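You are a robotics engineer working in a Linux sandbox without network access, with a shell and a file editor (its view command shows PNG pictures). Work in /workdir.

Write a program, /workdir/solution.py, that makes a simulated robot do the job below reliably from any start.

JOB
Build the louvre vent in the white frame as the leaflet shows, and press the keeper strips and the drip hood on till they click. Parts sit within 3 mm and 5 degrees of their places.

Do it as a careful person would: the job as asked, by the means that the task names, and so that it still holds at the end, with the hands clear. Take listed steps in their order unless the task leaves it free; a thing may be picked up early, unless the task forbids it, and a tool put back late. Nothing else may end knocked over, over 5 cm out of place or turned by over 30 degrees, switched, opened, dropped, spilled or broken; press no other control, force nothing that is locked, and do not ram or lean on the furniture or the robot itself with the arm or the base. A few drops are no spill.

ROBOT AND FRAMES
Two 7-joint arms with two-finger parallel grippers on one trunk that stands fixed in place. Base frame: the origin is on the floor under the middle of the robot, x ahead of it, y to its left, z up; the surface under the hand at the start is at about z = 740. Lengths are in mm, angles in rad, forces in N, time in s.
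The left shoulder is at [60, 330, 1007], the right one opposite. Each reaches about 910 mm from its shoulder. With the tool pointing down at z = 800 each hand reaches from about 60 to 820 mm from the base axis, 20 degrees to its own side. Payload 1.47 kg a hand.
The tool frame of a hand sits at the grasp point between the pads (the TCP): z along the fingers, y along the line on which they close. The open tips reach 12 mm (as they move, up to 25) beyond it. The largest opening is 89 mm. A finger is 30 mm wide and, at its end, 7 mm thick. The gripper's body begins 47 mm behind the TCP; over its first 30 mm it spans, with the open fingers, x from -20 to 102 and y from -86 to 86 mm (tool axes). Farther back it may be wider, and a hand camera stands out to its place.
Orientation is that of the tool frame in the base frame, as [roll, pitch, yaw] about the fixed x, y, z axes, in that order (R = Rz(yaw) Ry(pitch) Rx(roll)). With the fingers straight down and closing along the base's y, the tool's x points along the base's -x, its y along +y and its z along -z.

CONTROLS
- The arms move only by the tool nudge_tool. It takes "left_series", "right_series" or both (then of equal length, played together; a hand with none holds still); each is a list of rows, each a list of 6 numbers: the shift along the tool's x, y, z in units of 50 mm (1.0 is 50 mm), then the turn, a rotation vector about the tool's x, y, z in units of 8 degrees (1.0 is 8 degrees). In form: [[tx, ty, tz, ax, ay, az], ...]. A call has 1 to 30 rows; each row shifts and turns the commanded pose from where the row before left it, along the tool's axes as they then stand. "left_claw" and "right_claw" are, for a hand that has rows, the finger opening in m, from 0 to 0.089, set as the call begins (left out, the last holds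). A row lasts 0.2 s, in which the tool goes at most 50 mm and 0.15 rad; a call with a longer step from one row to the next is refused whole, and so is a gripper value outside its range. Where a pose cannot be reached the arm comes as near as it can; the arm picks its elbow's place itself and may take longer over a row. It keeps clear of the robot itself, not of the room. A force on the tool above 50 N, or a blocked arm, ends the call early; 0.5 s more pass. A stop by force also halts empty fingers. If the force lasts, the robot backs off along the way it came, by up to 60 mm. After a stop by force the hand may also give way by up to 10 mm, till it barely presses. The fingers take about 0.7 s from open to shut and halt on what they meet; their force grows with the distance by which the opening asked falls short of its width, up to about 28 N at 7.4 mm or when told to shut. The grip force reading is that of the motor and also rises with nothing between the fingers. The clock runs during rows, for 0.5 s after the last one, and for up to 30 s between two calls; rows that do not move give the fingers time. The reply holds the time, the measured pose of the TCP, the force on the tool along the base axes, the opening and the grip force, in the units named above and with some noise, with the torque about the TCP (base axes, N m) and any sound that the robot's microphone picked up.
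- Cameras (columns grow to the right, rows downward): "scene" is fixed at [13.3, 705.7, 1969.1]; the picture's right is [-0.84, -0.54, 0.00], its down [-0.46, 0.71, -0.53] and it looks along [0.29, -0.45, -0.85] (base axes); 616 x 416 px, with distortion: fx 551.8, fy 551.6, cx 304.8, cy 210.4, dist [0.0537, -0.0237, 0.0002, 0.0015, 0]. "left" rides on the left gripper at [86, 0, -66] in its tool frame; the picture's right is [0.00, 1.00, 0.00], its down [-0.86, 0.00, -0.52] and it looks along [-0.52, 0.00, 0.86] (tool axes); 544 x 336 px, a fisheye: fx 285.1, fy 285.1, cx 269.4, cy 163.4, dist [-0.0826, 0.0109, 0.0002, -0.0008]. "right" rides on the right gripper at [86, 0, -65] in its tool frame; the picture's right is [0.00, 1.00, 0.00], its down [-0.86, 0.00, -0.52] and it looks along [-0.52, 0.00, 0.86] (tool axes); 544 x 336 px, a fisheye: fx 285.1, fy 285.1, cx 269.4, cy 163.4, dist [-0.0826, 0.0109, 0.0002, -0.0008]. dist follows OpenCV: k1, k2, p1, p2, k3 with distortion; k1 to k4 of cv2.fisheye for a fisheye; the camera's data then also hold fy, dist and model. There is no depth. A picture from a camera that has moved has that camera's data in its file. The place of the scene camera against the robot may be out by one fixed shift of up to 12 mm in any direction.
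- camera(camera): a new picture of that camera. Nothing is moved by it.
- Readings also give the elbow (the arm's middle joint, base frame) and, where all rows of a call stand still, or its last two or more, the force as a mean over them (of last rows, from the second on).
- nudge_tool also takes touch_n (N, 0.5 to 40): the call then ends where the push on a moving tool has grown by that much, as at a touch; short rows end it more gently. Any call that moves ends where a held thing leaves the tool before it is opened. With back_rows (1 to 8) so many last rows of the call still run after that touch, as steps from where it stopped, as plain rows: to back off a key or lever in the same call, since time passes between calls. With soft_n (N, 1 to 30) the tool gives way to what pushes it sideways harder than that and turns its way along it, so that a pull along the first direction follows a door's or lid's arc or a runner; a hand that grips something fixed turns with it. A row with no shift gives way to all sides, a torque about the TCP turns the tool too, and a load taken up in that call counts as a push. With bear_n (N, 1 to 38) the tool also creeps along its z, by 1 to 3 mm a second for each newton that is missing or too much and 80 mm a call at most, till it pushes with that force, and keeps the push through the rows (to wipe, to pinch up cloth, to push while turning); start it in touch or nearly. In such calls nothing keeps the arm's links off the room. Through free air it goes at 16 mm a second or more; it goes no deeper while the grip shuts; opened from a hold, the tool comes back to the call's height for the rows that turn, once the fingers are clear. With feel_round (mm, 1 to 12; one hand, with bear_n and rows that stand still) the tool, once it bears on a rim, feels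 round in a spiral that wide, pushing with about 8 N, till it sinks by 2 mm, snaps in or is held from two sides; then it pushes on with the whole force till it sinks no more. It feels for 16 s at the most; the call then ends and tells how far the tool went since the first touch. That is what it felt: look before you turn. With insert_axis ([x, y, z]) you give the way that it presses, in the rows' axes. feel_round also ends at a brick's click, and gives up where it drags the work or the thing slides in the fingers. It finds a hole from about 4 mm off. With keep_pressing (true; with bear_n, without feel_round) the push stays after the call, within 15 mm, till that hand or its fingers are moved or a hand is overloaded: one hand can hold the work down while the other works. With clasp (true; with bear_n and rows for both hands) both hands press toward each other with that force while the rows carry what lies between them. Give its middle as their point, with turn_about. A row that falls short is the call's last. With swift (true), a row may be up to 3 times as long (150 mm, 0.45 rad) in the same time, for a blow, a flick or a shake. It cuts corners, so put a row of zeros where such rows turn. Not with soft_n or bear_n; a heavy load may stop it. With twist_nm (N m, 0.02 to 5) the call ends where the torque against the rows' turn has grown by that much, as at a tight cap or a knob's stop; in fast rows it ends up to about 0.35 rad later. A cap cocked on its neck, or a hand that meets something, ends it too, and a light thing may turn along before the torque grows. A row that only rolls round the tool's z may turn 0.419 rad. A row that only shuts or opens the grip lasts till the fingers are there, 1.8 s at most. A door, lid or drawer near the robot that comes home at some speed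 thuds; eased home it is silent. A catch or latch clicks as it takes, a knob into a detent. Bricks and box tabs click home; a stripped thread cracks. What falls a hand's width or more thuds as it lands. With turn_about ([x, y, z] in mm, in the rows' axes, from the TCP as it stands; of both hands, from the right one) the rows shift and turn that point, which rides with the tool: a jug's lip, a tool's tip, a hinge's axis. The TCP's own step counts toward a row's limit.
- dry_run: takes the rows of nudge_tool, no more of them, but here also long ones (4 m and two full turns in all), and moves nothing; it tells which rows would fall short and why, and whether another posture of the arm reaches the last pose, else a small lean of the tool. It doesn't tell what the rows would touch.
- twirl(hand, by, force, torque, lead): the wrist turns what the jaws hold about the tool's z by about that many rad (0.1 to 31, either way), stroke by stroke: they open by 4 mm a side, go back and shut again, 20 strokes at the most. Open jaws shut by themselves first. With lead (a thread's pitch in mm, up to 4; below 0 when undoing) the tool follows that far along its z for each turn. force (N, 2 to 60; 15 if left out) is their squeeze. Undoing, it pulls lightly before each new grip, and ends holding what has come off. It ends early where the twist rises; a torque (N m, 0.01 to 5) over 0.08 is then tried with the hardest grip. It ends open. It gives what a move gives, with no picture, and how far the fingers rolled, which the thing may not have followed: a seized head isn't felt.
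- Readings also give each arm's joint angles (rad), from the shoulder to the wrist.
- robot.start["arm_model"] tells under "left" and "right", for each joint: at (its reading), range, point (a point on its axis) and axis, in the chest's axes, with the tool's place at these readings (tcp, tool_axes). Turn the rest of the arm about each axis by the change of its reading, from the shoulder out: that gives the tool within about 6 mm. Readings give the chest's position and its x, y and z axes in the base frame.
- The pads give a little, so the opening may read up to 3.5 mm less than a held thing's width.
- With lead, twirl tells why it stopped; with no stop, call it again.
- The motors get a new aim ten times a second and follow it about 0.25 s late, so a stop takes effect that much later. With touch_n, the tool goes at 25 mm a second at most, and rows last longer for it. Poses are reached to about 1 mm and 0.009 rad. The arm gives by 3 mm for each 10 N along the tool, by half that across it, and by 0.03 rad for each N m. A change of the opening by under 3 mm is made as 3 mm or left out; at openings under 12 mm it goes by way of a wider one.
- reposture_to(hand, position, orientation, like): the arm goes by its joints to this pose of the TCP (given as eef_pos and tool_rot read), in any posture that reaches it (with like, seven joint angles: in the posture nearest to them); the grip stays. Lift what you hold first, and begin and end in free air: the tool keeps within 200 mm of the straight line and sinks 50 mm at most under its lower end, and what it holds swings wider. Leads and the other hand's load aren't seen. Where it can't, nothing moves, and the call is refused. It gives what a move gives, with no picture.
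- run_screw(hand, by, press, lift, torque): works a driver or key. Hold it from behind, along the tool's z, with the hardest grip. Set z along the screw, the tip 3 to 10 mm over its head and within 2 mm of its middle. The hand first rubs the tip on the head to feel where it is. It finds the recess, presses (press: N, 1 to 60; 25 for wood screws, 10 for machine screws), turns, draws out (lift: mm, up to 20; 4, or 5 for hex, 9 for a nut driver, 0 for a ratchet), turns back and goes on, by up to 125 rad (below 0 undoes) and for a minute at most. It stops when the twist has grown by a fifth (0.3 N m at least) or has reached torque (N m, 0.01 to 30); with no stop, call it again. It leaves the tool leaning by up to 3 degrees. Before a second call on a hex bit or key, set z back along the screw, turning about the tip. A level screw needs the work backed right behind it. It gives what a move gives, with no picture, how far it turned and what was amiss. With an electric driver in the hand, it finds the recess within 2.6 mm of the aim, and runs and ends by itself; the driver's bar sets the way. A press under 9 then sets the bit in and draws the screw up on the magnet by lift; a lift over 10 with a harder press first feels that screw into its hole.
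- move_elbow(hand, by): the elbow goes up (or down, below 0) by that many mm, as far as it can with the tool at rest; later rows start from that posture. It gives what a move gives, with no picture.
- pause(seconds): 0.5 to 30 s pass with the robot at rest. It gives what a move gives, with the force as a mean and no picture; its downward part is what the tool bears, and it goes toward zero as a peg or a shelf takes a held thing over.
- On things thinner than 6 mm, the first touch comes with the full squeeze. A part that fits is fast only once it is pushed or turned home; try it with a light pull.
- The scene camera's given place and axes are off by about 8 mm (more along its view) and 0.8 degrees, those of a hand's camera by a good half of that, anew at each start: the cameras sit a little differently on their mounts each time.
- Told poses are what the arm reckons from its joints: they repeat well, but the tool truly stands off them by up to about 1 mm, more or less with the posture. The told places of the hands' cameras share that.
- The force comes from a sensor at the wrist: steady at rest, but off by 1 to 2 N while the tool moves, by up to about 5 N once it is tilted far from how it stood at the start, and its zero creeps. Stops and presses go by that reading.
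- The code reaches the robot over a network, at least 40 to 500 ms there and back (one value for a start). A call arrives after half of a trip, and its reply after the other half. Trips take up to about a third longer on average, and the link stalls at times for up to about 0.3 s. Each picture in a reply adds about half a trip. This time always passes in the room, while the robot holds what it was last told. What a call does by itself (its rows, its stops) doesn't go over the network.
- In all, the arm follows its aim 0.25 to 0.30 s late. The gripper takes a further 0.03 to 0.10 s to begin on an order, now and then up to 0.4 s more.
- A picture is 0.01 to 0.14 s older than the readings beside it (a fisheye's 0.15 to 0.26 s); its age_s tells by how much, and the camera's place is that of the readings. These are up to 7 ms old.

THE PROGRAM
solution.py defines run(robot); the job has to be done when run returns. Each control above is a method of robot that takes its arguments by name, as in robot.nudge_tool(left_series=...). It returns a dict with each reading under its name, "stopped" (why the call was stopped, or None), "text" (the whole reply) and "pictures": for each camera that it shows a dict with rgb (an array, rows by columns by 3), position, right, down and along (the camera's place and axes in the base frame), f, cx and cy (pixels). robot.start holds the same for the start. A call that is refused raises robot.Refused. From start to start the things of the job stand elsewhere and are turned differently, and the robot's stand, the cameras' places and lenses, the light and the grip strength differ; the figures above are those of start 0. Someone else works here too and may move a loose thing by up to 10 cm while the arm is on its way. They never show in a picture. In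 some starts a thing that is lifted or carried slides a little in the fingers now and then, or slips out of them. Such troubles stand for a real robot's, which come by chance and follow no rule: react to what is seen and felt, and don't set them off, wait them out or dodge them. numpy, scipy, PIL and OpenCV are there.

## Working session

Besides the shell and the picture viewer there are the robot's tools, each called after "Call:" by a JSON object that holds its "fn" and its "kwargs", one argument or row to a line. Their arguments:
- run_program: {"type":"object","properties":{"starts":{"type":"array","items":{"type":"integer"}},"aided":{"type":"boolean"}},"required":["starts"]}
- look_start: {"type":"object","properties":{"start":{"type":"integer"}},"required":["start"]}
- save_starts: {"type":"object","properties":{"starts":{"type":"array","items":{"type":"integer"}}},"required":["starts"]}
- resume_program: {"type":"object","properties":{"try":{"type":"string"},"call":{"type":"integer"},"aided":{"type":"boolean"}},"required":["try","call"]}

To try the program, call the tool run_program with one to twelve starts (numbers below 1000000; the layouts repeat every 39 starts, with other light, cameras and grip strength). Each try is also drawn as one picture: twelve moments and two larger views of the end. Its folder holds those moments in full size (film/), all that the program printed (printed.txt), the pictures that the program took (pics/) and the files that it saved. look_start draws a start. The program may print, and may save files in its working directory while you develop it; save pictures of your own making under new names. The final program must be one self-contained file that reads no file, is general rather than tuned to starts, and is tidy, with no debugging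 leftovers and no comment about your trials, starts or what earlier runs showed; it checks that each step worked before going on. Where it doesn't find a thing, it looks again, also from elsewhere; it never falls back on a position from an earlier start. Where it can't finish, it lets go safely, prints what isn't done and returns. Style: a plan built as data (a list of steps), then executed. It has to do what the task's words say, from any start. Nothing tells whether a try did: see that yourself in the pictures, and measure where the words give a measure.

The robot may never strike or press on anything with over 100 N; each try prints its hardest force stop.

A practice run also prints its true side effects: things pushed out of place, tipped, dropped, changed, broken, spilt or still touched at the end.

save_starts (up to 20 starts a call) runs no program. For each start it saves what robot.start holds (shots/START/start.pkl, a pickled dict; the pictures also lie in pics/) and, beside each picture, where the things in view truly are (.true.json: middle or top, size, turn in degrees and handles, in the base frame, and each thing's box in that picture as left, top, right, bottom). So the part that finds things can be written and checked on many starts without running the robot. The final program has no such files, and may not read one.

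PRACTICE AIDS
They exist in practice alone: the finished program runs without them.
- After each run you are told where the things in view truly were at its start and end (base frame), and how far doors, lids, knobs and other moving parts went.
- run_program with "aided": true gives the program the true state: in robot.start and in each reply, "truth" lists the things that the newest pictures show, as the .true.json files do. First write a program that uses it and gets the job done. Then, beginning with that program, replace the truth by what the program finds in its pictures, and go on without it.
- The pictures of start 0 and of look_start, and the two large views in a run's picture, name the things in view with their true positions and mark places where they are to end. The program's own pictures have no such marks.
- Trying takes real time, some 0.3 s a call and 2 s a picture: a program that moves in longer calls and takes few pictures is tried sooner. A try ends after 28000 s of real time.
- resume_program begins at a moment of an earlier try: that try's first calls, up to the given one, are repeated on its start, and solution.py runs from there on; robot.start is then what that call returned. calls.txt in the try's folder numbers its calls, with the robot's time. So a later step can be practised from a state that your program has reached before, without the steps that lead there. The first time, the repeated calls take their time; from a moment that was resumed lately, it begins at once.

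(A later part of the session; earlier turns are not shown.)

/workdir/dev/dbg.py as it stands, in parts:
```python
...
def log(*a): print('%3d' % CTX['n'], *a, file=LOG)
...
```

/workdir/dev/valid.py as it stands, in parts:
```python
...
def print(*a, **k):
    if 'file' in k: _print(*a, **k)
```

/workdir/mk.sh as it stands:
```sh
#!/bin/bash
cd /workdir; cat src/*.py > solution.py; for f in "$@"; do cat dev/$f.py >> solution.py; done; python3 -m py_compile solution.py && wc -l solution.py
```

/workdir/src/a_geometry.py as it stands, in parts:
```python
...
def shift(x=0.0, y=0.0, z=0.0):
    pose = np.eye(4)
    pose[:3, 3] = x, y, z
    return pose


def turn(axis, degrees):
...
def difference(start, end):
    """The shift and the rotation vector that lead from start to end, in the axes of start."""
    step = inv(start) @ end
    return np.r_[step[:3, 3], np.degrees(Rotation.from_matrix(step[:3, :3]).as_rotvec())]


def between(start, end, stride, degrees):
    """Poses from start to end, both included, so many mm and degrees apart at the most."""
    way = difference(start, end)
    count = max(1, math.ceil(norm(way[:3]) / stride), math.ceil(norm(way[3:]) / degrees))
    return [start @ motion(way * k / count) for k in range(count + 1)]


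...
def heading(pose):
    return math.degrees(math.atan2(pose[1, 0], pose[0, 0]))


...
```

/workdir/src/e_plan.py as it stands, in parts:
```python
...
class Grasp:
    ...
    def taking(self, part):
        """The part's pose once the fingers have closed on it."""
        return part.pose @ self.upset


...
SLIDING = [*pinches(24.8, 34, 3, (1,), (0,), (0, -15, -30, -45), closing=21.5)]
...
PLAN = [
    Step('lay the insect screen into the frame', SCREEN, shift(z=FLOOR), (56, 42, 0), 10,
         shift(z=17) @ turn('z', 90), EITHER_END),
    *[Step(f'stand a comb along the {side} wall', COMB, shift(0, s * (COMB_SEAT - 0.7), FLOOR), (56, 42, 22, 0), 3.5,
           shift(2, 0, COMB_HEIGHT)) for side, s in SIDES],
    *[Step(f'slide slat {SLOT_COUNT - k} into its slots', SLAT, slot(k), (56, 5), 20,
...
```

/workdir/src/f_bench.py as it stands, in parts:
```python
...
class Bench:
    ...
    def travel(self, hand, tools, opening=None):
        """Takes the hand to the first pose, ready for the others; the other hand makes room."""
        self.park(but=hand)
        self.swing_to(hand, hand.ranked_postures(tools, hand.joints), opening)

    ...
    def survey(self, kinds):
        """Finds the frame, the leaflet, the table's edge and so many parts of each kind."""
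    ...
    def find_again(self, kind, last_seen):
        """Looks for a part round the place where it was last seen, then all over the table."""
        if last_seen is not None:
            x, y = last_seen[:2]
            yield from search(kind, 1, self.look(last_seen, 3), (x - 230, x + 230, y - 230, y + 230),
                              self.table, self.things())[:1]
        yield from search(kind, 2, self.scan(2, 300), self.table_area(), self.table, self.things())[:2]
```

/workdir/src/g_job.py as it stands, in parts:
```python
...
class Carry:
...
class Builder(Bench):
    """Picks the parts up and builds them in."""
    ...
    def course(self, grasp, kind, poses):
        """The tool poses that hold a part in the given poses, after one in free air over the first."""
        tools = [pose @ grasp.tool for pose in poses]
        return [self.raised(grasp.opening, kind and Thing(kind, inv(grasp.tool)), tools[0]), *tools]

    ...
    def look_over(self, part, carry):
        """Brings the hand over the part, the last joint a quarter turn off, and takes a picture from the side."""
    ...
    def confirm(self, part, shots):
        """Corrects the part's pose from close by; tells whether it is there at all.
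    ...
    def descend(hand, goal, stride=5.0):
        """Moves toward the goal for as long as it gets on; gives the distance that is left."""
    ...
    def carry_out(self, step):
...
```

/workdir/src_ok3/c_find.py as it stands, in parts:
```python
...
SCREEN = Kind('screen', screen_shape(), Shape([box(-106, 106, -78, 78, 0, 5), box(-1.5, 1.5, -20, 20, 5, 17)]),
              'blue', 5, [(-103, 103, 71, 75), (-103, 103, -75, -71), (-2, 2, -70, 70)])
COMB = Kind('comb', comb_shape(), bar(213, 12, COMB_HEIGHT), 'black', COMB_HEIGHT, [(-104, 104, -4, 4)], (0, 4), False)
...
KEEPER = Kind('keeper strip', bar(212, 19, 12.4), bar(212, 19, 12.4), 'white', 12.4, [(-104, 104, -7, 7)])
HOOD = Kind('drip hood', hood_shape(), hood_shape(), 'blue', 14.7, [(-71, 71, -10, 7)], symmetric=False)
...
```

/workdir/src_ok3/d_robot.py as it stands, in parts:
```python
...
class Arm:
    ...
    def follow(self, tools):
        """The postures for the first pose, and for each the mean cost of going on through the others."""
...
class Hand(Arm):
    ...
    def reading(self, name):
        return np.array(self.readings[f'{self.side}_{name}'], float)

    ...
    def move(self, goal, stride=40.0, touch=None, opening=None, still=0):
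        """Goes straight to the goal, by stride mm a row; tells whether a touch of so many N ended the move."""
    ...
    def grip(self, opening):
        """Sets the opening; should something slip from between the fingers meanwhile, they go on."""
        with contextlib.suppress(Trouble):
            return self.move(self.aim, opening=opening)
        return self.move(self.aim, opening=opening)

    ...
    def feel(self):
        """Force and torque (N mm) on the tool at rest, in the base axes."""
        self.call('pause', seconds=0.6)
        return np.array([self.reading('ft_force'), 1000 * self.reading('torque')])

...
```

```bash
cd /workdir && grep -H "STOP\|TROUBLE\|REFUSED\|confirm False" runs/042*/log.txt | grep -v "start77\|start80\|start49" | sed 's/runs.042_start//; s/log.txt//' | cut -c1-150; for s in 43 57 39 42 48 50 52 53; do echo "-- $s"; sed -n '/drip hood onto/,$p' runs/042_start$s/log.txt | grep -E "slid|measure|heard|stroke|lead_in|plan.*\) \(|plan.*>" | sed 's/sup.*gap/gap/; s/grasp//' | cut -c1-120; done
```

```text
110/:367    TROUBLE in pick_up the part is not in the fingers
110/:380     STOP stopped in row 4 (left hand): the held thing left the tool; the commanded pose is now the measured one
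110/:380    TROUBLE in pick_up the left hand was stopped: stopped in row 4 (left hand): the held thing left the tool; the commanded pose is now the me
110/:504  confirm False [0.63 0.25 0.   0.  ] sup [0.45 0.35 0.44 0.42 0.36] 0.40 166
39/: 27     REFUSED right [-0.52 -0.5  -0.18  2.18 -0.09  1.46  1.77] -> [-0.66 -1.16  1.37  2.26  1.29  1.05  2.77] it found no way there; nothing mo
39/: 28     REFUSED right [-0.61 -0.76  0.55  2.02  0.53  1.38  2.32] -> [-0.66 -1.16  1.37  2.26  1.29  1.05  2.77] it found no way there; nothing mo
39/: 29     REFUSED right [-0.51 -0.98  0.38  2.16  0.52  1.51  2.26] -> [-0.66 -1.16  1.37  2.26  1.29  1.05  2.77] it found no way there; nothing mo
39/: 30     REFUSED right [-0.55 -0.81  0.35  1.84  0.46  1.67  2.31] -> [-0.66 -1.16  1.37  2.26  1.29  1.05  2.77] it found no way there; nothing mo
39/: 31     REFUSED right [-0.48 -1.    0.18  1.92  0.41  1.82  2.25] -> [-0.66 -1.16  1.37  2.26  1.29  1.05  2.77] it found no way there; nothing mo
39/: 32     REFUSED right [-0.46 -0.84  0.09  1.53  0.37  2.07  2.28] -> [-0.66 -1.16  1.37  2.26  1.29  1.05  2.77] it found no way there; nothing mo
39/: 33     REFUSED right [-0.53 -0.5  -0.17  2.18 -0.09  1.46  1.77] -> [-0.66 -1.16  1.37  2.26  1.29  1.05  2.77] it found no way there; nothing mo
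39/:250     REFUSED left [ 0.   -0.34 -0.22  2.62 -0.1   0.86 -1.72] -> [ 1.44  0.13 -0.62  2.34  2.17 -0.45  0.11] it found no way there; nothing mov
39/:251     REFUSED left [ 0.52 -0.24 -0.27  2.46  0.63  0.32 -0.43] -> [ 1.44  0.13 -0.62  2.34  2.17 -0.45  0.11] it found no way there; nothing mov
39/:252     REFUSED left [ 0.33 -0.53 -0.1   2.71  0.6   0.38 -0.4 ] -> [ 1.44  0.13 -0.62  2.34  2.17 -0.45  0.11] it found no way there; nothing mov
39/:253     REFUSED left [ 0.22 -0.62 -0.04  2.56  0.46  0.63 -0.24] -> [ 1.44  0.13 -0.62  2.34  2.17 -0.45  0.11] it found no way there; nothing mov
39/:254     REFUSED left [ 0.09 -1.01 -0.01  2.75  0.45  0.85 -0.24] -> [ 1.44  0.13 -0.62  2.34  2.17 -0.45  0.11] it found no way there; nothing mov
39/:255     REFUSED left [ 0.07 -1.15 -0.05  2.57  0.36  1.16 -0.14] -> [ 1.44  0.13 -0.62  2.34  2.17 -0.45  0.11] it found no way there; nothing mov
39/:256     REFUSED left [-0.54 -0.5  -0.17  2.18 -0.09  1.46  1.77] -> [ 1.44  0.13 -0.62  2.34  2.17 -0.45  0.11] it found no way there; nothing mov
42/:271     STOP stopped in row 4 (left hand): the held thing left the tool; the commanded pose is now the measured one
42/:271    TROUBLE in pick_up the left hand was stopped: stopped in row 4 (left hand): the held thing left the tool; the commanded pose is now the mea
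42/:469  confirm False [-52.03 -15.45   0.     1.24] sup [0.2  0.25 0.23 0.2  0.28] 0.22 166
42/:483  confirm False [-56.07   8.3    0.     0.18] sup [0.32 0.38 0.32 0.39 0.2 ] 0.29 123
43/:402     STOP stopped in row 4 (left hand): the held thing left the tool; the commanded pose is now the measured one
43/:402    TROUBLE in pick_up the left hand was stopped: stopped in row 4 (left hand): the held thing left the tool; the commanded pose is now the mea
43/:457     STOP stopped in row 30 (right hand): the force on the tool passed its limit at 50 N (the readings are from after the stop); the commanded 
48/:122     STOP stopped in row 4 (left hand): the held thing left the tool; the commanded pose is now the measured one
48/:122    TROUBLE in pick_up the left hand was stopped: stopped in row 4 (left hand): the held thing left the tool; the commanded pose is now the mea
48/:136     STOP stopped in row 4 (right hand): the held thing left the tool; the commanded pose is now the measured one
48/:136    TROUBLE in pick_up the right hand was stopped: stopped in row 4 (right hand): the held thing left the tool; the commanded pose is now the m
48/:193  confirm False [-46.55   1.92   0.     0.26] sup [0.18 0.22 0.19 0.14 0.16] 0.15 320
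48/:525     STOP stopped in row 16 (right hand): the held thing left the tool; the commanded pose is now the measured one
53/: 27     REFUSED right [-0.52 -0.5  -0.18  2.18 -0.09  1.46  1.77] -> [-0.66 -1.2   1.36  2.26  1.31  1.08  2.77] it found no way there; nothing mo
53/: 28     REFUSED right [-0.61 -0.78  0.55  2.02  0.55  1.4   2.32] -> [-0.66 -1.2   1.36  2.26  1.31  1.08  2.77] it found no way there; nothing mo
53/: 29     REFUSED right [-0.52 -0.98  0.38  2.15  0.52  1.53  2.26] -> [-0.66 -1.2   1.36  2.26  1.31  1.08  2.77] it found no way there; nothing mo
53/: 30     REFUSED right [-0.55 -0.82  0.35  1.82  0.47  1.69  2.32] -> [-0.66 -1.2   1.36  2.26  1.31  1.08  2.77] it found no way there; nothing mo
53/: 31     REFUSED right [-0.47 -1.    0.17  1.91  0.41  1.83  2.26] -> [-0.66 -1.2   1.36  2.26  1.31  1.08  2.77] it found no way there; nothing mo
53/: 32     REFUSED right [-0.44 -0.84  0.08  1.51  0.36  2.08  2.29] -> [-0.66 -1.2   1.36  2.26  1.31  1.08  2.77] it found no way there; nothing mo
53/: 33     REFUSED right [-0.53 -0.5  -0.18  2.18 -0.08  1.46  1.76] -> [-0.66 -1.2   1.36  2.26  1.31  1.08  2.77] it found no way there; nothing mo
57/:347     STOP stopped in row 4 (left hand): the held thing left the tool; the commanded pose is now the measured one
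57/:347    TROUBLE in pick_up the left hand was stopped: stopped in row 4 (left hand): the held thing left the tool; the commanded pose is now the mea
57/:368     STOP stopped in row 4 (left hand): the held thing left the tool; the commanded pose is now the measured one
57/:368    TROUBLE in pick_up the left hand was stopped: stopped in row 4 (left hand): the held thing left the tool; the commanded pose is now the mea
57/:389     STOP stopped in row 4 (left hand): the held thing left the tool; the commanded pose is now the measured one
57/:389    TROUBLE in pick_up the left hand was stopped: stopped in row 4 (left hand): the held thing left the tool; the commanded pose is now the mea
57/:516     STOP stopped in row 27 (right hand): the held thing left the tool; the commanded pose is now the measured one
57/:530     STOP stopped in row 10 (right hand): the force on the tool passed its limit at 50 N (the readings are from after the stop); the commanded 
57/:545    TROUBLE in pick_up the part is not in the fingers
-- 43
443  plan (645.0 -194.2 739.9|-91.2) right (0 0 26|lean -0 -0|yaw 180) (337.2 -285.0 739.9|180.0) 6.5s
457     STOP stopped in row 30 (right hand): the force on the tool passed its limit at 50 N (the readings are from after
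458  slid to (370.3 -275.4 739.9|-171.1) gap 23.7
458  plan (370.3 -275.4 739.9|-171.1) left (0 0 26|lean -0 -0|yaw 180) (337.3 -250.0 739.9|180.0) 6.1s
472  slid to (338.3 -251.0 739.9|-179.9) gap 23.9
488  measure load [ 0.53  0.71 -1.09  2.96  0.29 -0.09] gap 24.8
493  lead_in -> None [ 1.13 -0.03  0.12] F [ 0.7 -0.2 -0.4]
504     heard: snap F [-4.4  3.1 25.6]
506   stroke 38 N short 1.5 [-0.  -7.5 14.7]
511   stroke 0 N short 0.8 [-0.  -7.5 14.7]
-- 57
503  plan (706.0 -261.7 739.9|-86.3) right (0 0 26|lean 0 -0|yaw -0) (387.1 -249.9 739.9|0.0) 5.0s
516     STOP stopped in row 27 (right hand): the held thing left the tool; the commanded pose is now the measured one
517  slid to (579.4 -256.6 739.9|-51.1) gap 23.7
517  plan (579.4 -256.6 739.9|-51.1) right (0 0 26|lean 0 -0|yaw -0) (387.1 -249.9 739.9|0.0) 5.0s
530     STOP stopped in row 10 (right hand): the force on the tool passed its limit at 50 N (the readings are from after
531  slid to (392.2 -250.1 739.9|-1.2) gap 24.1
558  plan (452.6 -331.9 739.9|22.2) right (0 0 26|lean 0 -0|yaw -0) (387.1 -249.9 739.9|0.0) 5.0s
569  slid to (390.5 -251.3 739.9|0.2) gap 24.4
586  measure load [-0.21  0.64 -1.32  3.58  0.24  0.08] gap 24.8
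592  lead_in -> None [ 0.03 -0.01  0.91] F [-0.8  0.3 -0.7]
603     heard: snap F [-6.5  3.3 24.9]
605   stroke 38 N short 1.4 [-0.  -7.5 14.7]
610   stroke 0 N short 0.7 [-0.  -7.5 14.7]
-- 39
460  plan (711.5 -123.6 739.7|-152.0) right (0 0 26|lean -0 -0|yaw 180) (287.2 -184.8 739.7|-179.9) 5.9s
476  slid to (290.3 -181.5 739.7|179.8) gap 24.5
493  measure load [ 0.69  0.65 -1.67  4.01  0.44 -0.02] gap 24.8
498  lead_in -> None [ 0.63 -0.03  0.42] F [ 0.4 -0.4  0.2]
509     heard: snap F [-5.9  1.7 26.8]
511   stroke 38 N short 1.7 [-0.  -7.5 14.7]
516   stroke 0 N short 0.9 [-0.  -7.5 14.7]
-- 42
446  plan (801.8 -333.2 739.8|2.3) right (6 -0 29|lean -15 0|yaw -0) (336.9 -299.9 739.8|-0.0) 6.7s
463  slid to (337.0 -300.6 739.8|0.1) gap 0.0
521  plan (714.6 -370.0 739.8|4.7) right (0 0 26|lean 0 -0|yaw -0) (336.9 -299.9 739.8|-0.0) 5.6s
534  slid to (341.3 -300.2 739.8|0.2) gap 24.3
550  measure load [ 0.03  0.86 -2.32  6.43 -0.2  -0.08] gap 24.8
555  lead_in -> None [-0.39 -0.26  0.11] F [ 0.3 -0.2 -0.9]
566     heard: snap F [-5.3  3.6 24.3]
568   stroke 38 N short 1.5 [-0.  -7.5 14.7]
573   stroke 0 N short 0.7 [-0.  -7.5 14.7]
-- 48
513  plan (804.2 -320.8 740.1|-141.2) right (-6 0 29|lean 15 -0|yaw 180) (337.2 -370.3 740.1|-180.0) 5.9s
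525     STOP stopped in row 16 (right hand): the held thing left the tool; the commanded pose is now the measured one
526  slid to (730.5 -327.1 740.1|-147.7) gap 24.8
526  plan (730.5 -327.1 740.1|-147.7) right (0 0 26|lean -0 -0|yaw 180) (337.2 -370.3 740.1|-180.0) 5.9s
541  slid to (340.9 -371.7 740.1|-179.8) gap 24.3
557  measure load [ 1.18  0.51 -0.75  2.35 -0.58  0.12] gap 24.8
562  lead_in -> None [-0.26  0.27  0.74] F [ 0.2 -0.1  2.5]
573     heard: snap F [-5.4 -3.9 25.8]
575   stroke 38 N short 1.2 [-0.  -7.5 14.7]
580   stroke 0 N short 0.7 [-0.  -7.5 14.7]
-- 50
422  plan (677.4 -276.8 739.7|-151.9) right (0 0 26|lean -0 -0|yaw 180) (286.6 -200.2 739.7|180.0) 6.8s
438  slid to (289.9 -199.4 739.7|180.0) gap 24.4
455  measure load [-0.74  0.11  0.44  1.65  1.31  0.08] gap 24.4
460  lead_in -> None [-0.51 -0.09  0.15] F [-0.7 -0.1  2. ]
470     heard: snap F [-7.7  4.3 24.9]
472   stroke 38 N short 1.2 [-0.  -7.5 14.7]
477   stroke 0 N short 0.6 [-0.  -7.5 14.7]
-- 52
422  plan (756.7 -356.9 739.9|114.6) right (0 0 26|lean -0 -0|yaw 180) (336.1 -419.8 739.9|179.9) 5.5s
438  slid to (341.4 -420.6 739.9|179.9) gap 24.4
454  measure load [-0.17  0.51 -1.25  3.63  0.15  0.  ] gap 24.8
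460  lead_in -> None [-0.25  0.22  0.15] F [-1.3 -0.7  0.9]
471     heard: snap F [-5.1 -2.8 26.4]
473   stroke 38 N short 1.3 [ 0.  -7.5 14.7]
478   stroke 0 N short 0.3 [ 0.  -7.5 14.7]
-- 53
441  plan (631.7 -26.8 739.8|-114.1) right (0 0 26|lean -0 -0|yaw 180) (555.9 -184.7 739.8|-114.1) > (286.9 -184.8 739.8
458  slid to (292.0 -185.5 739.8|179.9) gap 24.3
475  measure load [ 0.2   0.29 -0.86  3.11 -0.24  0.18] gap 24.8
480  lead_in -> None [-0.31 -0.11  0.39] F [-0.2  0.3 -0.7]
491     heard: snap F [-6.3  3.4 28.1]
493   stroke 38 N short 1.5 [ 0.  -7.5 14.7]
498   stroke 0 N short 0.7 [ 0.  -7.5 14.7]
```

```bash
cd /workdir && f(){ awk -v a=$2 -v b=$3 '$1+0>=a && $1+0<=b' runs/042_start$1/log.txt | cut -c1-170 | sed 's/; the commanded.*//; s/grasp//' | grep -v "TROUBLE in pick_up the .* hand was"; }; echo 110; f 110 352 402; echo 42; f 42 258 295; echo 43; f 43 388 425; echo 48; f 48 110 215; echo 57; f 57 335 412;  f 57 531 558
```

```text
110
356   stroke 0 N short -0.7 [ 0.    0.96 39.72]
356 == press a keeper strip onto the left comb t 606.7
356  plan (916.4 470.8 739.9|5.6) left (-32 0 31|lean -45 0|yaw -0) lean 0 0.3s
361  confirm True [0.76 0.29 0.   0.  ] sup [0.87 0.87 0.49 0.45 0.49] 0.87 173
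367    TROUBLE in pick_up the part is not in the fingers
368 == press a keeper strip onto the left comb t 625.8
368  plan (764.9 430.1 739.9|86.1) left (-2 0 31|lean -15 0|yaw -0) lean 0 0.7s
373  confirm True [-0.74 -0.13  0.   -0.  ] sup [0.89 0.46 0.89 0.46 0.32] 0.88 173
380     STOP stopped in row 4 (left hand): the held thing left the tool
381 == press a keeper strip onto the left comb t 645.5
392 search keeper strip 3 0.3s 0.94(775.2 426.7 739.9|88.1) 0.68(918.7 375.7 739.9|4.6)
392  plan (775.2 426.7 739.9|88.1) left (43 -0 31|lean -45 0|yaw -0) lean 0 0.2s
395  confirm True [ 1.57  1.    0.   -0.  ] sup [0.89 0.45 0.89 0.45 0.29] 0.91 136
42
260   stroke 0 N short -0.1 [ 0.  0. 38.]
260 == slide slat 4 into its slots t 489.1
260  plan (501.2 255.2 744.8|89.9) left (0 0 43|lean 0 -0|yaw -0) lean 0 1.0s
265  confirm True [-0.48 -0.17  0.    0.  ] sup [0.94 0.56 0.48 0.49 0.44] 0.95 106
267     other posture [ 0.68  0.03 -0.51  2.25  0.02  0.86  1.72] [ 0.57  0.03 -0.41  2.25  0.02  0.86  1.73]
271     STOP stopped in row 4 (left hand): the held thing left the tool
272 == slide slat 4 into its slots t 508.1
272  plan (530.9 255.3 744.8|89.9) left (0 0 43|lean -0 -0|yaw 180) lean 0 1.0s
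277  confirm True [-0.7  -0.56  0.    0.  ] sup [0.78 0.55 0.54 0.45 0.46] 0.68 106
284  picked gap 2.9 grip 24.9
290    at [ 0.07 -0.38  0.52] F [-0.2   0.11 -0.16] M [-10. -28.   5.]
290  lead_in -> None [ 0.07 -0.38  0.52] F [-0.6  0.1 -1.2]
43
391   stroke 0 N short 0.2 [ 0.   0.  12.4]
391 == press a keeper strip onto the right comb t 816.5
391  plan (614.5 315.2 739.9|93.5) left (0 0 28|lean 0 -0|yaw -0) lean 0 1.3s
396  confirm True [-0.13 -0.27  0.   -0.  ] sup [0.92 0.48 0.92 0.48 0.32] 0.91 173
402     STOP stopped in row 4 (left hand): the held thing left the tool
403 == press a keeper strip onto the right comb t 840.1
414 search keeper strip 3 0.2s 0.91(624.7 315.5 739.9|93.2)
414  plan (624.7 315.5 739.9|93.2) left (0 0 28|lean -0 -0|yaw 180) lean 0 1.4s
417  confirm True [-0.03  0.4   0.    0.  ] sup [0.84 0.46 0.84 0.46 0.35] 0.83 173
424  picked gap 18.8 grip 27.6
48
111   stroke 0 N short 0.3 [ 0.  0. 17.]
111 == stand a comb along the left wall t 219.8
111  plan (706.6 91.4 740.1|-87.2) left (-3 0 57|lean -15 0|yaw -0) lean 0 0.7s
116  confirm True [-0.2  -0.26  0.   -0.  ] sup [0.85 0.85 0.85 0.28 0.3 ] 0.85 332
122     STOP stopped in row 4 (left hand): the held thing left the tool
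123 == stand a comb along the left wall t 241.2
123  plan (481.4 -228.7 744.1|0.1) right (0 0 54|lean 0 -0|yaw -0) lean 0 1.4s
127     other posture [ 0.48 -0.03 -0.24  2.29 -0.01  0.89 -1.33] [ 0.3  -0.04 -0.07  2.29 -0.    0.89 -1.33]
129  confirm True [-0.46  0.56  0.   -0.  ] sup [0.8  0.8  0.8  0.32 0.32] 0.80 320
131     other posture [ 0.43 -0.04 -0.19  2.29 -0.01  0.89  0.24] [ 0.26 -0.04 -0.02  2.29 -0.    0.89  0.24]
136     STOP stopped in row 4 (right hand): the held thing left the tool
137 == stand a comb along the left wall t 269.7
139     other posture [ 0.1  -0.09  0.13  2.28 -0.01  0.87  0.24] [ 0.25 -0.09 -0.01  2.28 -0.03  0.87  0.26]
147 search comb 3 3.1s 0.62(473.3 -228.5 744.1|0.2) 0.31(392.7 -228.8 744.1|0.4)
147  plan (473.3 -228.5 744.1|0.2) right (0 0 54|lean 0 -0|yaw -0) lean 0 1.4s
150  confirm True [-0.3   0.29  0.    0.  ] sup [0.81 0.81 0.81 0.32 0.33] 0.80 320
157  picked gap 11.9 grip 28.0
160  measure load [ 1.37 -0.15  0.65 -0.06 -0.96 -0.13] sup [0.82 0.79 0.6 ] gap 11.9
165    at [ 0.42  0.16 41.62] F [ 0.7 -0.1 -0.2] M [ -20. -100.   10.]
167    at [ 0.51  0.07 21.92] F [ 0.   0.3 -0.3] M [-40. -80.   0.]
169    at [0.62 0.12 1.22] F [ 2.9 -0.   0.9] M [ 50. -30. -10.]
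169  lead_in -> None [0.62 0.12 1.22] F [ 2.5 -0.4  0.7]
177   stroke 0 N short 0.3 [ 2.   0.  46.9]
177 == stand a comb along the right wall t 331.7
188 search comb 3 2.5s 0.14(267.0 -152.6 740.1|89.9) 0.13(314.2 -167.1 744.1|89.9)
188  plan (267.0 -152.6 740.1|89.9) left (0 0 54|lean -0 -0|yaw 180) lean 0 1.3s
193  confirm False [-46.55   1.92   0.     0.26] sup [0.18 0.22 0.19 0.14 0.16] 0.15 320
57
336   stroke 0 N short -0.0 [ 0.  0. 38.]
336 == start the last slat in its slots by the near wall and let it slide home t 723.2
336  plan (611.8 305.6 744.9|89.7) left (0 0 48|lean 0 -0|yaw -0) lean 0 0.6s
341  confirm True [-1.31  0.77  0.    0.  ] sup [0.83 0.51 0.43 0.45 0.47] 0.80 106
347     STOP stopped in row 4 (left hand): the held thing left the tool
348 == start the last slat in its slots by the near wall and let it slide home t 746.3
359 search slat 3 0.4s 0.63(611.8 305.2 744.9|89.8) 0.21(380.5 298.5 744.9|88.3)
359  plan (611.8 305.2 744.9|89.8) left (0 0 48|lean 0 -0|yaw -0) lean 0 0.6s
362  confirm True [-0.23 -0.13  0.   -0.  ] sup [0.83 0.51 0.44 0.39 0.43] 0.90 106
368     STOP stopped in row 4 (left hand): the held thing left the tool
369 == start the last slat in its slots by the near wall and let it slide home t 788.5
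380 search slat 3 0.4s 0.64(609.7 305.0 744.9|89.9) 0.22(382.2 299.4 744.9|88.4)
380  plan (609.7 305.0 744.9|89.9) left (0 0 48|lean 0 -0|yaw -0) lean 0 0.6s
383  confirm True [-0.29  0.18  0.    0.  ] sup [0.79 0.45 0.53 0.41 0.35] 0.78 106
389     STOP stopped in row 4 (left hand): the held thing left the tool
390 == start the last slat in its slots by the near wall and let it slide home t 830.4
401 search slat 3 0.4s 0.70(609.4 305.0 744.9|90.0) 0.22(408.4 187.5 744.9|90.3)
401  plan (609.4 305.0 744.9|90.0) left (0 0 48|lean 0 -0|yaw -0) lean 0 0.6s
404  confirm True [-0.25 -0.17  0.    0.  ] sup [0.82 0.46 0.46 0.44 0.39] 0.91 106
411  picked gap 2.9 grip 25.1
531  slid to (392.2 -250.1 739.9|-1.2) gap 24.1
531  plan (392.2 -250.1 739.9|-1.2) left (-54 0 10|lean 0 -0|yaw -0) lean 0 1.3s
537  confirm True [7.56 1.2  0.   0.08] sup [0.97 0.97 0.66 0.44 0.66] 0.85 166
537  plan (399.8 -249.0 739.9|-1.1) left (-54 0 10|lean -0 -0|yaw 180) lean 0 0.9s
540  confirm True [-0.18  0.23  0.   -0.  ] sup [0.94 0.38 0.67 0.44 0.67] 0.94 166
545    TROUBLE in pick_up the part is not in the fingers
546 == press the drip hood onto the far wall t 1182.3
558 search drip hood 3 0.8s 0.75(452.6 -331.9 739.9|22.2) 0.31(458.4 -346.0 739.9|-157.8)
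558  plan (452.6 -331.9 739.9|22.2) right (0 0 26|lean 0 -0|yaw -0) (387.1 -249.9 739.9|0.0) 5.0s
```

```bash
cd /workdir && sed -n '449,460p' runs/042_start43/calls.txt; sed -n '523,532p' runs/042_start57/calls.txt; cat > solution.py <<'EOF'
import numpy as np
def run(robot):
    r = robot.start
    print(r['text'][:900])
    from scipy.spatial.transform import Rotation as R
    P=np.array(r['right_eef_pos']); M=R.from_euler('xyz',r['right_tool_rot']).as_matrix()
    goal=np.array([337.2,-285.0,P[2]]); 
    y=np.degrees(np.arctan2(M[1,0],M[0,0])); dy=(0-y+90)%180-90
    n=int(np.linalg.norm(goal-P)/5); print(P,y,dy,n)
    way=M.T@(goal-P)
    rows=[]
    for k in range(n):
        Rk=R.from_rotvec([0,0,np.radians(-dy*k/n)]).as_matrix()
        rows.append([*(Rk.T@way/n/50),0,0,-dy/n/8])
    for i in range(0,n,3):
        r=robot.nudge_tool(right_series=rows[i:i+3],touch_n=20)
        print(r['right_eef_pos'],r['right_tool_rot'],r['right_ft_force'],r['right_finger_gap'],r['right_joint angles'],r['stopped'])
        if r['stopped']: break
EOF
```

```text
449 932.1 s camera
450 933.9 s nudge_tool
451 937.0 s reposture_to
452 942.1 s nudge_tool
453 944.4 s nudge_tool
454 945.5 s nudge_tool
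455 947.0 s nudge_tool
456 954.0 s nudge_tool
457 960.8 s nudge_tool
458 962.1 s nudge_tool
459 970.3 s nudge_tool
460 973.5 s reposture_to
523 1124.3 s nudge_tool
524 1127.2 s reposture_to
525 1132.4 s nudge_tool
526 1134.6 s nudge_tool
527 1135.9 s nudge_tool
528 1137.5 s nudge_tool
529 1144.5 s nudge_tool
530 1147.7 s nudge_tool
531 1149.1 s nudge_tool
532 1152.5 s nudge_tool
```

Call:
{"fn": "resume_program", "kwargs": {
  "try": "042_start43",
  "call": 455
}}

```text
start 43: the program ran to its end; ended at 982 s after 22 calls; force stops 0; side effects: lv hood is still touched; picture: runs/043_start43/film.png
truly, at the start (base frame, mm): insect screen middle [453.0, -289.0, 748.0], turned -91.0 degrees; black slat comb middle [481.0, -126.0, 767.0], turned -90.0 degrees; black slat comb middle [344.0, 114.0, 763.0], turned -179.0 degrees; louvre slat middle [381.0, 305.0, 764.0], turned -90.0 degrees; louvre slat middle [411.0, 305.0, 764.0], turned -90.0 degrees; louvre slat middle [441.0, 305.0, 764.0], turned -90.0 degrees; louvre slat middle [471.0, 305.0, 764.0], turned -90.0 degrees; louvre slat middle [501.0, 305.0, 764.0], turned -90.0 degrees; louvre slat middle [531.0, 305.0, 764.0], turned -90.0 degrees; louvre slat middle [561.0, 305.0, 764.0], turned -90.0 degrees; white keeper strip middle [615.0, 315.0, 746.0], turned 4.0 degrees; white keeper strip middle [821.0, 305.0, 746.0], turned -144.0 degrees; drip hood middle [645.0, -194.0, 747.0], turned -91.0 degrees
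truly, at the end (base frame, mm): insect screen middle [517.0, 35.0, 761.0], turned 90.0 degrees; black slat comb middle [516.0, 124.0, 776.0], turned -90.0 degrees; black slat comb middle [517.0, -54.0, 776.0], turned -90.0 degrees; louvre slat middle [547.0, 35.0, 779.0], turned 90.0 degrees; louvre slat middle [600.0, 35.0, 779.0], turned 90.0 degrees; louvre slat middle [574.0, 35.0, 779.0], turned 90.0 degrees; louvre slat middle [466.0, 35.0, 779.0], turned -90.0 degrees; louvre slat middle [520.0, 36.0, 779.0], turned -90.0 degrees; louvre slat middle [493.0, 35.0, 779.0], turned -90.0 degrees; louvre slat middle [439.0, 35.0, 779.0], turned -90.0 degrees; white keeper strip middle [517.0, -54.0, 803.0], turned 90.0 degrees; white keeper strip middle [516.0, 124.0, 803.0], turned 90.0 degrees; drip hood middle [344.0, -284.0, 748.0], turned 180.0 degrees; label middle [529.0, 565.0, 815.0], turned -90.0 degrees; mailer right inner wall middle [471.0, 697.0, 741.0], turned to 0.0 degrees (shut 90.0, open 0.0); label feeder middle [567.0, 565.0, 777.0], turned -90.0 degrees
truly, parts that move: mailer right inner wall turns from 90 (shut) to 0 (open) degrees: 0 at the start, 0 to 0 on the way, 0 at the end
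-0.972] None
[604.5, -206.0, 766.4] [3.128, -0.004, 1.335] [1.8, 0.7, 6.8] 23.7 [-0.099, 0.597, 0.353, 1.878, -0.307, 0.705, -0.906] None
[590.0, -210.4, 766.6] [3.131, -0.005, 1.26] [1.5, 1.2, 7.5] 23.7 [-0.103, 0.557, 0.344, 1.944, -0.288, 0.677, -0.843] None
[576.0, -214.5, 766.2] [3.128, -0.005, 1.192] [2.0, 1.4, 7.1] 23.2 [-0.101, 0.513, 0.333, 2.012, -0.276, 0.644, -0.778] None
[561.7, -218.8, 766.4] [3.133, -0.007, 1.117] [1.2, 0.2, 8.5] 23.2 [-0.103, 0.475, 0.326, 2.073, -0.253, 0.62, -0.721] None
[547.0, -222.7, 766.4] [3.127, -0.007, 1.042] [1.8, 1.3, 7.8] 23.2 [-0.098, 0.433, 0.314, 2.142, -0.243, 0.585, -0.651] None
[532.8, -227.0, 766.5] [3.131, -0.009, 0.974] [2.1, 1.2, 7.4] 23.2 [-0.099, 0.394, 0.309, 2.199, -0.222, 0.564, -0.6] None
[518.7, -231.2, 766.5] [3.128, -0.009, 0.901] [2.1, 1.4, 7.4] 23.2 [-0.091, 0.354, 0.297, 2.258, -0.209, 0.536, -0.534] None
[504.3, -236.6, 766.9] [3.133, -0.011, 0.824] [4.7, 0.4, 7.1] 23.2 [-0.096, 0.316, 0.291, 2.316, -0.183, 0.515, -0.482] None
[491.6, -241.6, 766.9] [3.131, -0.014, 0.744] [6.4, -1.0, 6.3] 23.2 [-0.093, 0.279, 0.281, 2.37, -0.166, 0.49, -0.421] None
[476.1, -245.7, 766.9] [3.133, -0.009, 0.672] [3.1, -1.8, 7.5] 23.2 [-0.087, 0.241, 0.274, 2.426, -0.148, 0.476, -0.361] None
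[461.0, -248.3, 767.1] [3.129, -0.012, 0.607] [2.4, 0.8, 8.3] 22.8 [-0.082, 0.201, 0.271, 2.487, -0.136, 0.449, -0.304] None
[447.5, -252.2, 767.0] [3.134, -0.012, 0.539] [2.5, 1.2, 10.7] 22.8 [-0.084, 0.164, 0.269, 2.536, -0.106, 0.436, -0.262] None
[432.3, -257.0, 767.1] [3.134, -0.011, 0.459] [0.4, 1.0, 12.6] 22.8 [-0.08, 0.124, 0.262, 2.59, -0.089, 0.421, -0.199] None
[418.3, -261.7, 767.4] [3.137, -0.01, 0.387] [2.8, 1.1, 8.7] 22.8 [-0.08, 0.084, 0.26, 2.642, -0.059, 0.407, -0.154] None
[403.8, -265.9, 767.3] [3.14, -0.012, 0.314] [2.5, 0.9, 11.0] 22.8 [-0.08, 0.045, 0.26, 2.695, -0.031, 0.393, -0.106] None
[389.9, -269.5, 767.4] [3.136, -0.012, 0.246] [2.5, 1.1, 11.7] 22.8 [-0.079, 0.005, 0.258, 2.744, -0.016, 0.382, -0.051] None
[371.8, -274.8, 765.0] [3.141, -0.002, 0.169] [-0.3, -0.7, 10.5] 24.4 [-0.077, -0.037, 0.257, 2.8, 0.024, 0.375, -0.014] None
[359.9, -278.3, 765.1] [-3.141, -0.007, 0.094] [4.2, 2.0, 8.5] 24.4 [-0.075, -0.075, 0.258, 2.845, 0.051, 0.363, 0.042] None
[345.5, -282.6, 765.4] [-3.142, -0.007, 0.024] [4.2, 2.1, 8.6] 24.4 [-0.07, -0.12, 0.257, 2.896, 0.082, 0.356, 0.084] None
[340.9, -284.1, 765.3] [3.14, -0.007, 0.0] [4.4, 0.9, 8.4] 24.4 [-0.068, -0.136, 0.257, 2.913, 0.093, 0.356, 0.101] None
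```

```bash
cd /workdir && cat dev/only.py && cat > dev/slidex.py <<'EOF'

# ---- slide experiments
def slide2(self, part, hand, grasp, track, press, closing, stride):
    poses = [pose for a, b in zip((grasp.taking(part), *track), track) for pose in between(a, b, 80, 30)]
    above, tool, *onward = self.course(grasp, None, poses)
    self.travel(hand, [above, tool, *onward], grasp.opening)
    free = hand.feel()[0]
    self.descend(hand, shift(z=3) @ tool)
    hand.move(shift(z=-5) @ tool, stride=1, touch=3)
    height = (hand.pose - tool)[2, 3]
    hand.move(shift(z=height - press - 0.5) @ tool)
    f0 = hand.reading('ft_force') - free
    hand.grip(closing); g0 = hand.gap; f1 = hand.reading('ft_force') - free
    why = ''
    try:
        for pose in track:
            if hand.move(shift(z=height - press) @ pose @ grasp.tool, stride=stride, touch=20): why = 'touch'; break
    except Trouble as e: why = str(e)[45:85]
    reached = hand.pose @ inv(grasp.tool)
    log('SLIDE', press, closing, stride, 'h %.1f' % height, 'F %.0f %.0f' % (f0[2], f1[2]), (hand.reading('ft_force') - free).round(), 'gap', g0, hand.gap, 'short %.0f' % norm((reached - track[-1])[:2, 3]), why)
    part.pose, part.merit = shift(*reached[:2, 3], self.table) @ turn('z', heading(reached)), 2.0
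    hand.grip(grasp.opening)
def _run(robot):
    b = Builder(robot)
    b.survey({SCREEN: 1, COMB: 2, KEEPER: 2, HOOD: 1})
    for i in (0, 1, 2): b.carry_out(PLAN[i])
    far = b.frame.pose @ shift(170, -330) @ turn('z', 25)
    near = b.top.pose @ shift(20, -330)
    hand = b.hands[0]
    for k, (press, closing, stride) in enumerate([(p, c, 5) for _ in range(2) for p in (2.5, 1, 0) for c in (0, 23.5)] + [(-0.5, 0, 5), (-0.5, 23.5, 5), (4, 0, 5), (4, 23.5, 5)]):
        for goal in (near, far):
            part = [p for p in b.loose if p.kind is HOOD][0]
            goal = min((goal, goal @ turn('z', 180)), key=lambda g: abs(difference(part.pose, g)[5]))
            for again in range(3):
                holds = {h: c + 0.2 * hand.follow([p @ h[1].tool for p in between(part.pose, goal, 80, 30)])[1].min(initial=99) for h, c in b.holds(part, SLIDING).items() if h[0] is hand}
                grasp = min(holds, key=holds.get)[1]; before = part.pose
                if not b.confirm(part, b.look_over(part, Carry(hand, grasp))):
                    b.loose.remove(part); part = next(b.find_again(HOOD, (part.pose[:3, 3] + last[:3, 3]) / 2)); b.loose.append(part); log('LOST', P(part.pose))
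                elif norm(difference(before, part.pose)) < 6: break
                else: log('OFF', difference(before, part.pose)[[0, 1, 5]])
            last = part.pose
            slide2(b, part, hand, grasp, (goal,), press, closing, stride)
EOF
./mk.sh dbg slidex
```

```text
_carry_out = Builder.carry_out
ONLY = (0, 1, 2, 12)
Builder.carry_out = lambda b, step: _carry_out(b, step) if any(step is PLAN[i] for i in ONLY) else None
1591 solution.py
```

Call:
{"fn": "run_program", "kwargs": {
  "starts": [43,39,50]
}}

```text
start 43: the program ran to its end; ended at 1568 s after 713 calls; force stops 3, the hardest at 50 N; side effects: none; picture: runs/044_start43/film.png
truly, at the start (base frame, mm): insect screen middle [453.0, -289.0, 748.0], turned -91.0 degrees; black slat comb middle [481.0, -126.0, 767.0], turned -90.0 degrees; black slat comb middle [344.0, 114.0, 763.0], turned -179.0 degrees; louvre slat middle [381.0, 305.0, 764.0], turned -90.0 degrees; louvre slat middle [411.0, 305.0, 764.0], turned -90.0 degrees; louvre slat middle [441.0, 305.0, 764.0], turned -90.0 degrees; louvre slat middle [471.0, 305.0, 764.0], turned -90.0 degrees; louvre slat middle [501.0, 305.0, 764.0], turned -90.0 degrees; louvre slat middle [531.0, 305.0, 764.0], turned -90.0 degrees; louvre slat middle [561.0, 305.0, 764.0], turned -90.0 degrees; white keeper strip middle [615.0, 315.0, 746.0], turned 4.0 degrees; white keeper strip middle [821.0, 305.0, 746.0], turned -144.0 degrees; drip hood middle [645.0, -194.0, 747.0], turned -91.0 degrees
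truly, at the end (base frame, mm): insect screen middle [515.0, 35.0, 761.0], turned 90.0 degrees; black slat comb middle [516.0, 123.0, 777.0], turned -90.0 degrees; black slat comb middle [516.0, -54.0, 777.0], turned -90.0 degrees; louvre slat middle [381.0, 305.0, 764.0], turned -90.0 degrees; louvre slat middle [411.0, 305.0, 764.0], turned -90.0 degrees; louvre slat middle [441.0, 305.0, 764.0], turned -90.0 degrees; louvre slat middle [471.0, 305.0, 764.0], turned -90.0 degrees; louvre slat middle [501.0, 305.0, 764.0], turned -90.0 degrees; louvre slat middle [531.0, 305.0, 764.0], turned -90.0 degrees; louvre slat middle [561.0, 305.0, 764.0], turned -90.0 degrees; white keeper strip middle [615.0, 315.0, 746.0], turned 4.0 degrees; white keeper strip middle [821.0, 305.0, 746.0], turned -144.0 degrees; drip hood middle [347.0, -297.0, 747.0], turned -180.0 degrees; label middle [529.0, 565.0, 815.0], turned -90.0 degrees; label feeder middle [567.0, 565.0, 777.0], turned -90.0 degrees
truly, parts that move: mailer right inner wall turns from 90 (shut) to 0 (open) degrees: 0 at the start, 0 to 0 on the way, 0 at the end

start 39: the program crashed; ended at 988 s after 558 calls; force stops 1, the hardest at 50 N; side effects: lv hood is still touched; picture: runs/044_start39/film.png
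truly, at the start (base frame, mm): insect screen middle [409.0, -259.0, 748.0], turned 4.0 degrees; black slat comb middle [431.0, -26.0, 767.0], turned -90.0 degrees; black slat comb middle [431.0, -78.0, 767.0], turned -90.0 degrees; louvre slat middle [331.0, 405.0, 764.0], turned -90.0 degrees; louvre slat middle [361.0, 405.0, 764.0], turned -90.0 degrees; louvre slat middle [391.0, 405.0, 764.0], turned -90.0 degrees; louvre slat middle [421.0, 405.0, 764.0], turned -90.0 degrees; louvre slat middle [451.0, 405.0, 764.0], turned -90.0 degrees; louvre slat middle [481.0, 405.0, 764.0], turned -90.0 degrees; louvre slat middle [511.0, 405.0, 764.0], turned -90.0 degrees; white keeper strip middle [583.0, 412.0, 746.0], turned 2.0 degrees; white keeper strip middle [633.0, 219.0, 746.0], turned 0.0 degrees; drip hood middle [711.0, -124.0, 747.0], turned -152.0 degrees; label middle [479.0, 665.0, 815.0], turned -90.0 degrees; label feeder middle [517.0, 665.0, 777.0], turned -90.0 degrees; leaflet middle [782.0, 250.0, 873.0], turned -83.0 degrees
truly, at the end (base frame, mm): insect screen middle [466.0, 135.0, 761.0], turned -90.0 degrees; black slat comb middle [466.0, 223.0, 777.0], turned -90.0 degrees; black slat comb middle [466.0, 47.0, 777.0], turned -90.0 degrees; louvre slat middle [331.0, 405.0, 764.0], turned -90.0 degrees; louvre slat middle [361.0, 405.0, 764.0], turned -90.0 degrees; louvre slat middle [391.0, 405.0, 764.0], turned -90.0 degrees; louvre slat middle [421.0, 405.0, 764.0], turned -90.0 degrees; louvre slat middle [451.0, 405.0, 764.0], turned -90.0 degrees; louvre slat middle [481.0, 405.0, 764.0], turned -90.0 degrees; louvre slat middle [511.0, 405.0, 764.0], turned -90.0 degrees; white keeper strip middle [583.0, 412.0, 746.0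], turned 2.0 degrees; white keeper strip middle [633.0, 219.0, 746.0], turned 0.0 degrees; drip hood middle [637.0, -202.0, 748.0], turned -157.0 degrees; label middle [479.0, 665.0, 815.0], turned -90.0 degrees; tongued end channel middle [600.0, -546.0, 783.0], turned 86.0 degrees; mullion cap middle [761.0, -535.0, 747.0], turned -92.0 degrees
truly, parts that move: mailer right inner wall turns from 90 (shut) to 0 (open) degrees: 0 at the start, 0 to 0 on the way, 0 at the end
Traceback (most recent call last):
  File "solution.py", line 1546, in run
    try: _run(robot)
         ~~~~^^^^^^^
  File "solution.py", line 1591, in _run
    slide2(b, part, hand, grasp, (goal,), press, closing, stride)
    ~~~~~~^^^^^^^^^^^^^^^^^^^^^^^^^^^^^^^^^^^^^^^^^^^^^^^^^^^^^^^
  File "solution.py", line 1562, in slide2
    hand.grip(closing); g0 = hand.gap; f1 = hand.reading('ft_force') - free
    ~~~~~~~~~^^^^^^^^^
  File "solution.py", line 767, in grip
    return self.move(self.aim, opening=opening)
           ~~~~~~~~~^^^^^^^^^^^^^^^^^^^^^^^^^^^
  File "solution.py", line 1521, in move
    r = _move(h, *a, **k)
  File "solution.py", line 755, in move
    self.give_up(reason)
    ~~~~~~~~~~~~^^^^^^^^
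  File "solution.py", line 738, in give_up
    raise Trouble(f'the {self.side} hand was stopped: {reason}')
<run_path>.Trouble: the right hand was stopped: stopped in row 1 (right hand): the held thing left the tool; the commanded pose is now the measured one

start 50: the program crashed; ended at 960 s after 448 calls; force stops 2, the hardest at 50 N; side effects: lv hood is still touched; picture: runs/044_start50/film.png
truly, at the start (base frame, mm): insect screen middle [381.0, -296.0, 748.0], turned -10.0 degrees; black slat comb middle [636.0, -21.0, 763.0], turned -172.0 degrees; black slat comb middle [431.0, -128.0, 767.0], turned -90.0 degrees; louvre slat middle [331.0, 355.0, 764.0], turned -90.0 degrees; louvre slat middle [361.0, 355.0, 764.0], turned -90.0 degrees; louvre slat middle [391.0, 355.0, 764.0], turned -90.0 degrees; louvre slat middle [421.0, 355.0, 764.0], turned -90.0 degrees; louvre slat middle [451.0, 355.0, 764.0], turned -90.0 degrees; louvre slat middle [481.0, 355.0, 764.0], turned -90.0 degrees; louvre slat middle [511.0, 355.0, 764.0], turned -90.0 degrees; white keeper strip middle [634.0, 455.0, 746.0], turned -104.0 degrees; white keeper strip middle [648.0, 234.0, 746.0], turned 2.0 degrees; drip hood middle [677.0, -277.0, 747.0], turned -152.0 degrees; label middle [479.0, 615.0, 815.0], turned -90.0 degrees; label feeder middle [517.0, 615.0, 777.0], turned -90.0 degrees; leaflet middle [803.0, 106.0, 873.0], turned -86.0 degrees
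truly, at the end (base frame, mm): insect screen middle [467.0, 86.0, 761.0], turned -90.0 degrees; black slat comb middle [466.0, 173.0, 777.0], turned -90.0 degrees; black slat comb middle [466.0, -3.0, 777.0], turned -90.0 degrees; louvre slat middle [331.0, 355.0, 764.0], turned -90.0 degrees; louvre slat middle [361.0, 355.0, 764.0], turned -90.0 degrees; louvre slat middle [391.0, 355.0, 764.0], turned -90.0 degrees; louvre slat middle [421.0, 355.0, 764.0], turned -90.0 degrees; louvre slat middle [451.0, 355.0, 764.0], turned -90.0 degrees; louvre slat middle [481.0, 355.0, 764.0], turned -90.0 degrees; louvre slat middle [511.0, 355.0, 764.0], turned -90.0 degrees; white keeper strip middle [634.0, 455.0, 746.0], turned -104.0 degrees; white keeper strip middle [648.0, 234.0, 746.0], turned 2.0 degrees; drip hood middle [639.0, -249.0, 748.0], turned -155.0 degrees; label middle [479.0, 615.0, 815.0], turned -90.0 degrees; tongued end channel middle [600.0, -597.0, 783.0], turned 86.0 degrees; mullion cap middle [761.0, -585.0, 747.0], turned -92.0 degrees
truly, parts that move: mailer right inner wall turns from 90 (shut) to 0 (open) degrees: 0 at the start, 0 to 0 on the way, 0 at the end
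Traceback (most recent call last):
  File "solution.py", line 1546, in run
    try: _run(robot)
         ~~~~^^^^^^^
  File "solution.py", line 1591, in _run
    slide2(b, part, hand, grasp, (goal,), press, closing, stride)
    ~~~~~~^^^^^^^^^^^^^^^^^^^^^^^^^^^^^^^^^^^^^^^^^^^^^^^^^^^^^^^
  File "solution.py", line 1562, in slide2
    hand.grip(closing); g0 = hand.gap; f1 = hand.reading('ft_force') - free
    ~~~~~~~~~^^^^^^^^^
  File "solution.py", line 767, in grip
    return self.move(self.aim, opening=opening)
           ~~~~~~~~~^^^^^^^^^^^^^^^^^^^^^^^^^^^
  File "solution.py", line 1521, in move
    r = _move(h, *a, **k)
  File "solution.py", line 755, in move
    self.give_up(reason)
    ~~~~~~~~~~~~^^^^^^^^
  File "solution.py", line 738, in give_up
    raise Trouble(f'the {self.side} hand was stopped: {reason}')
<run_path>.Trouble: the right hand was stopped: stopped in row 1 (right hand): the held thing left the tool; the commanded pose is now the measured one
```

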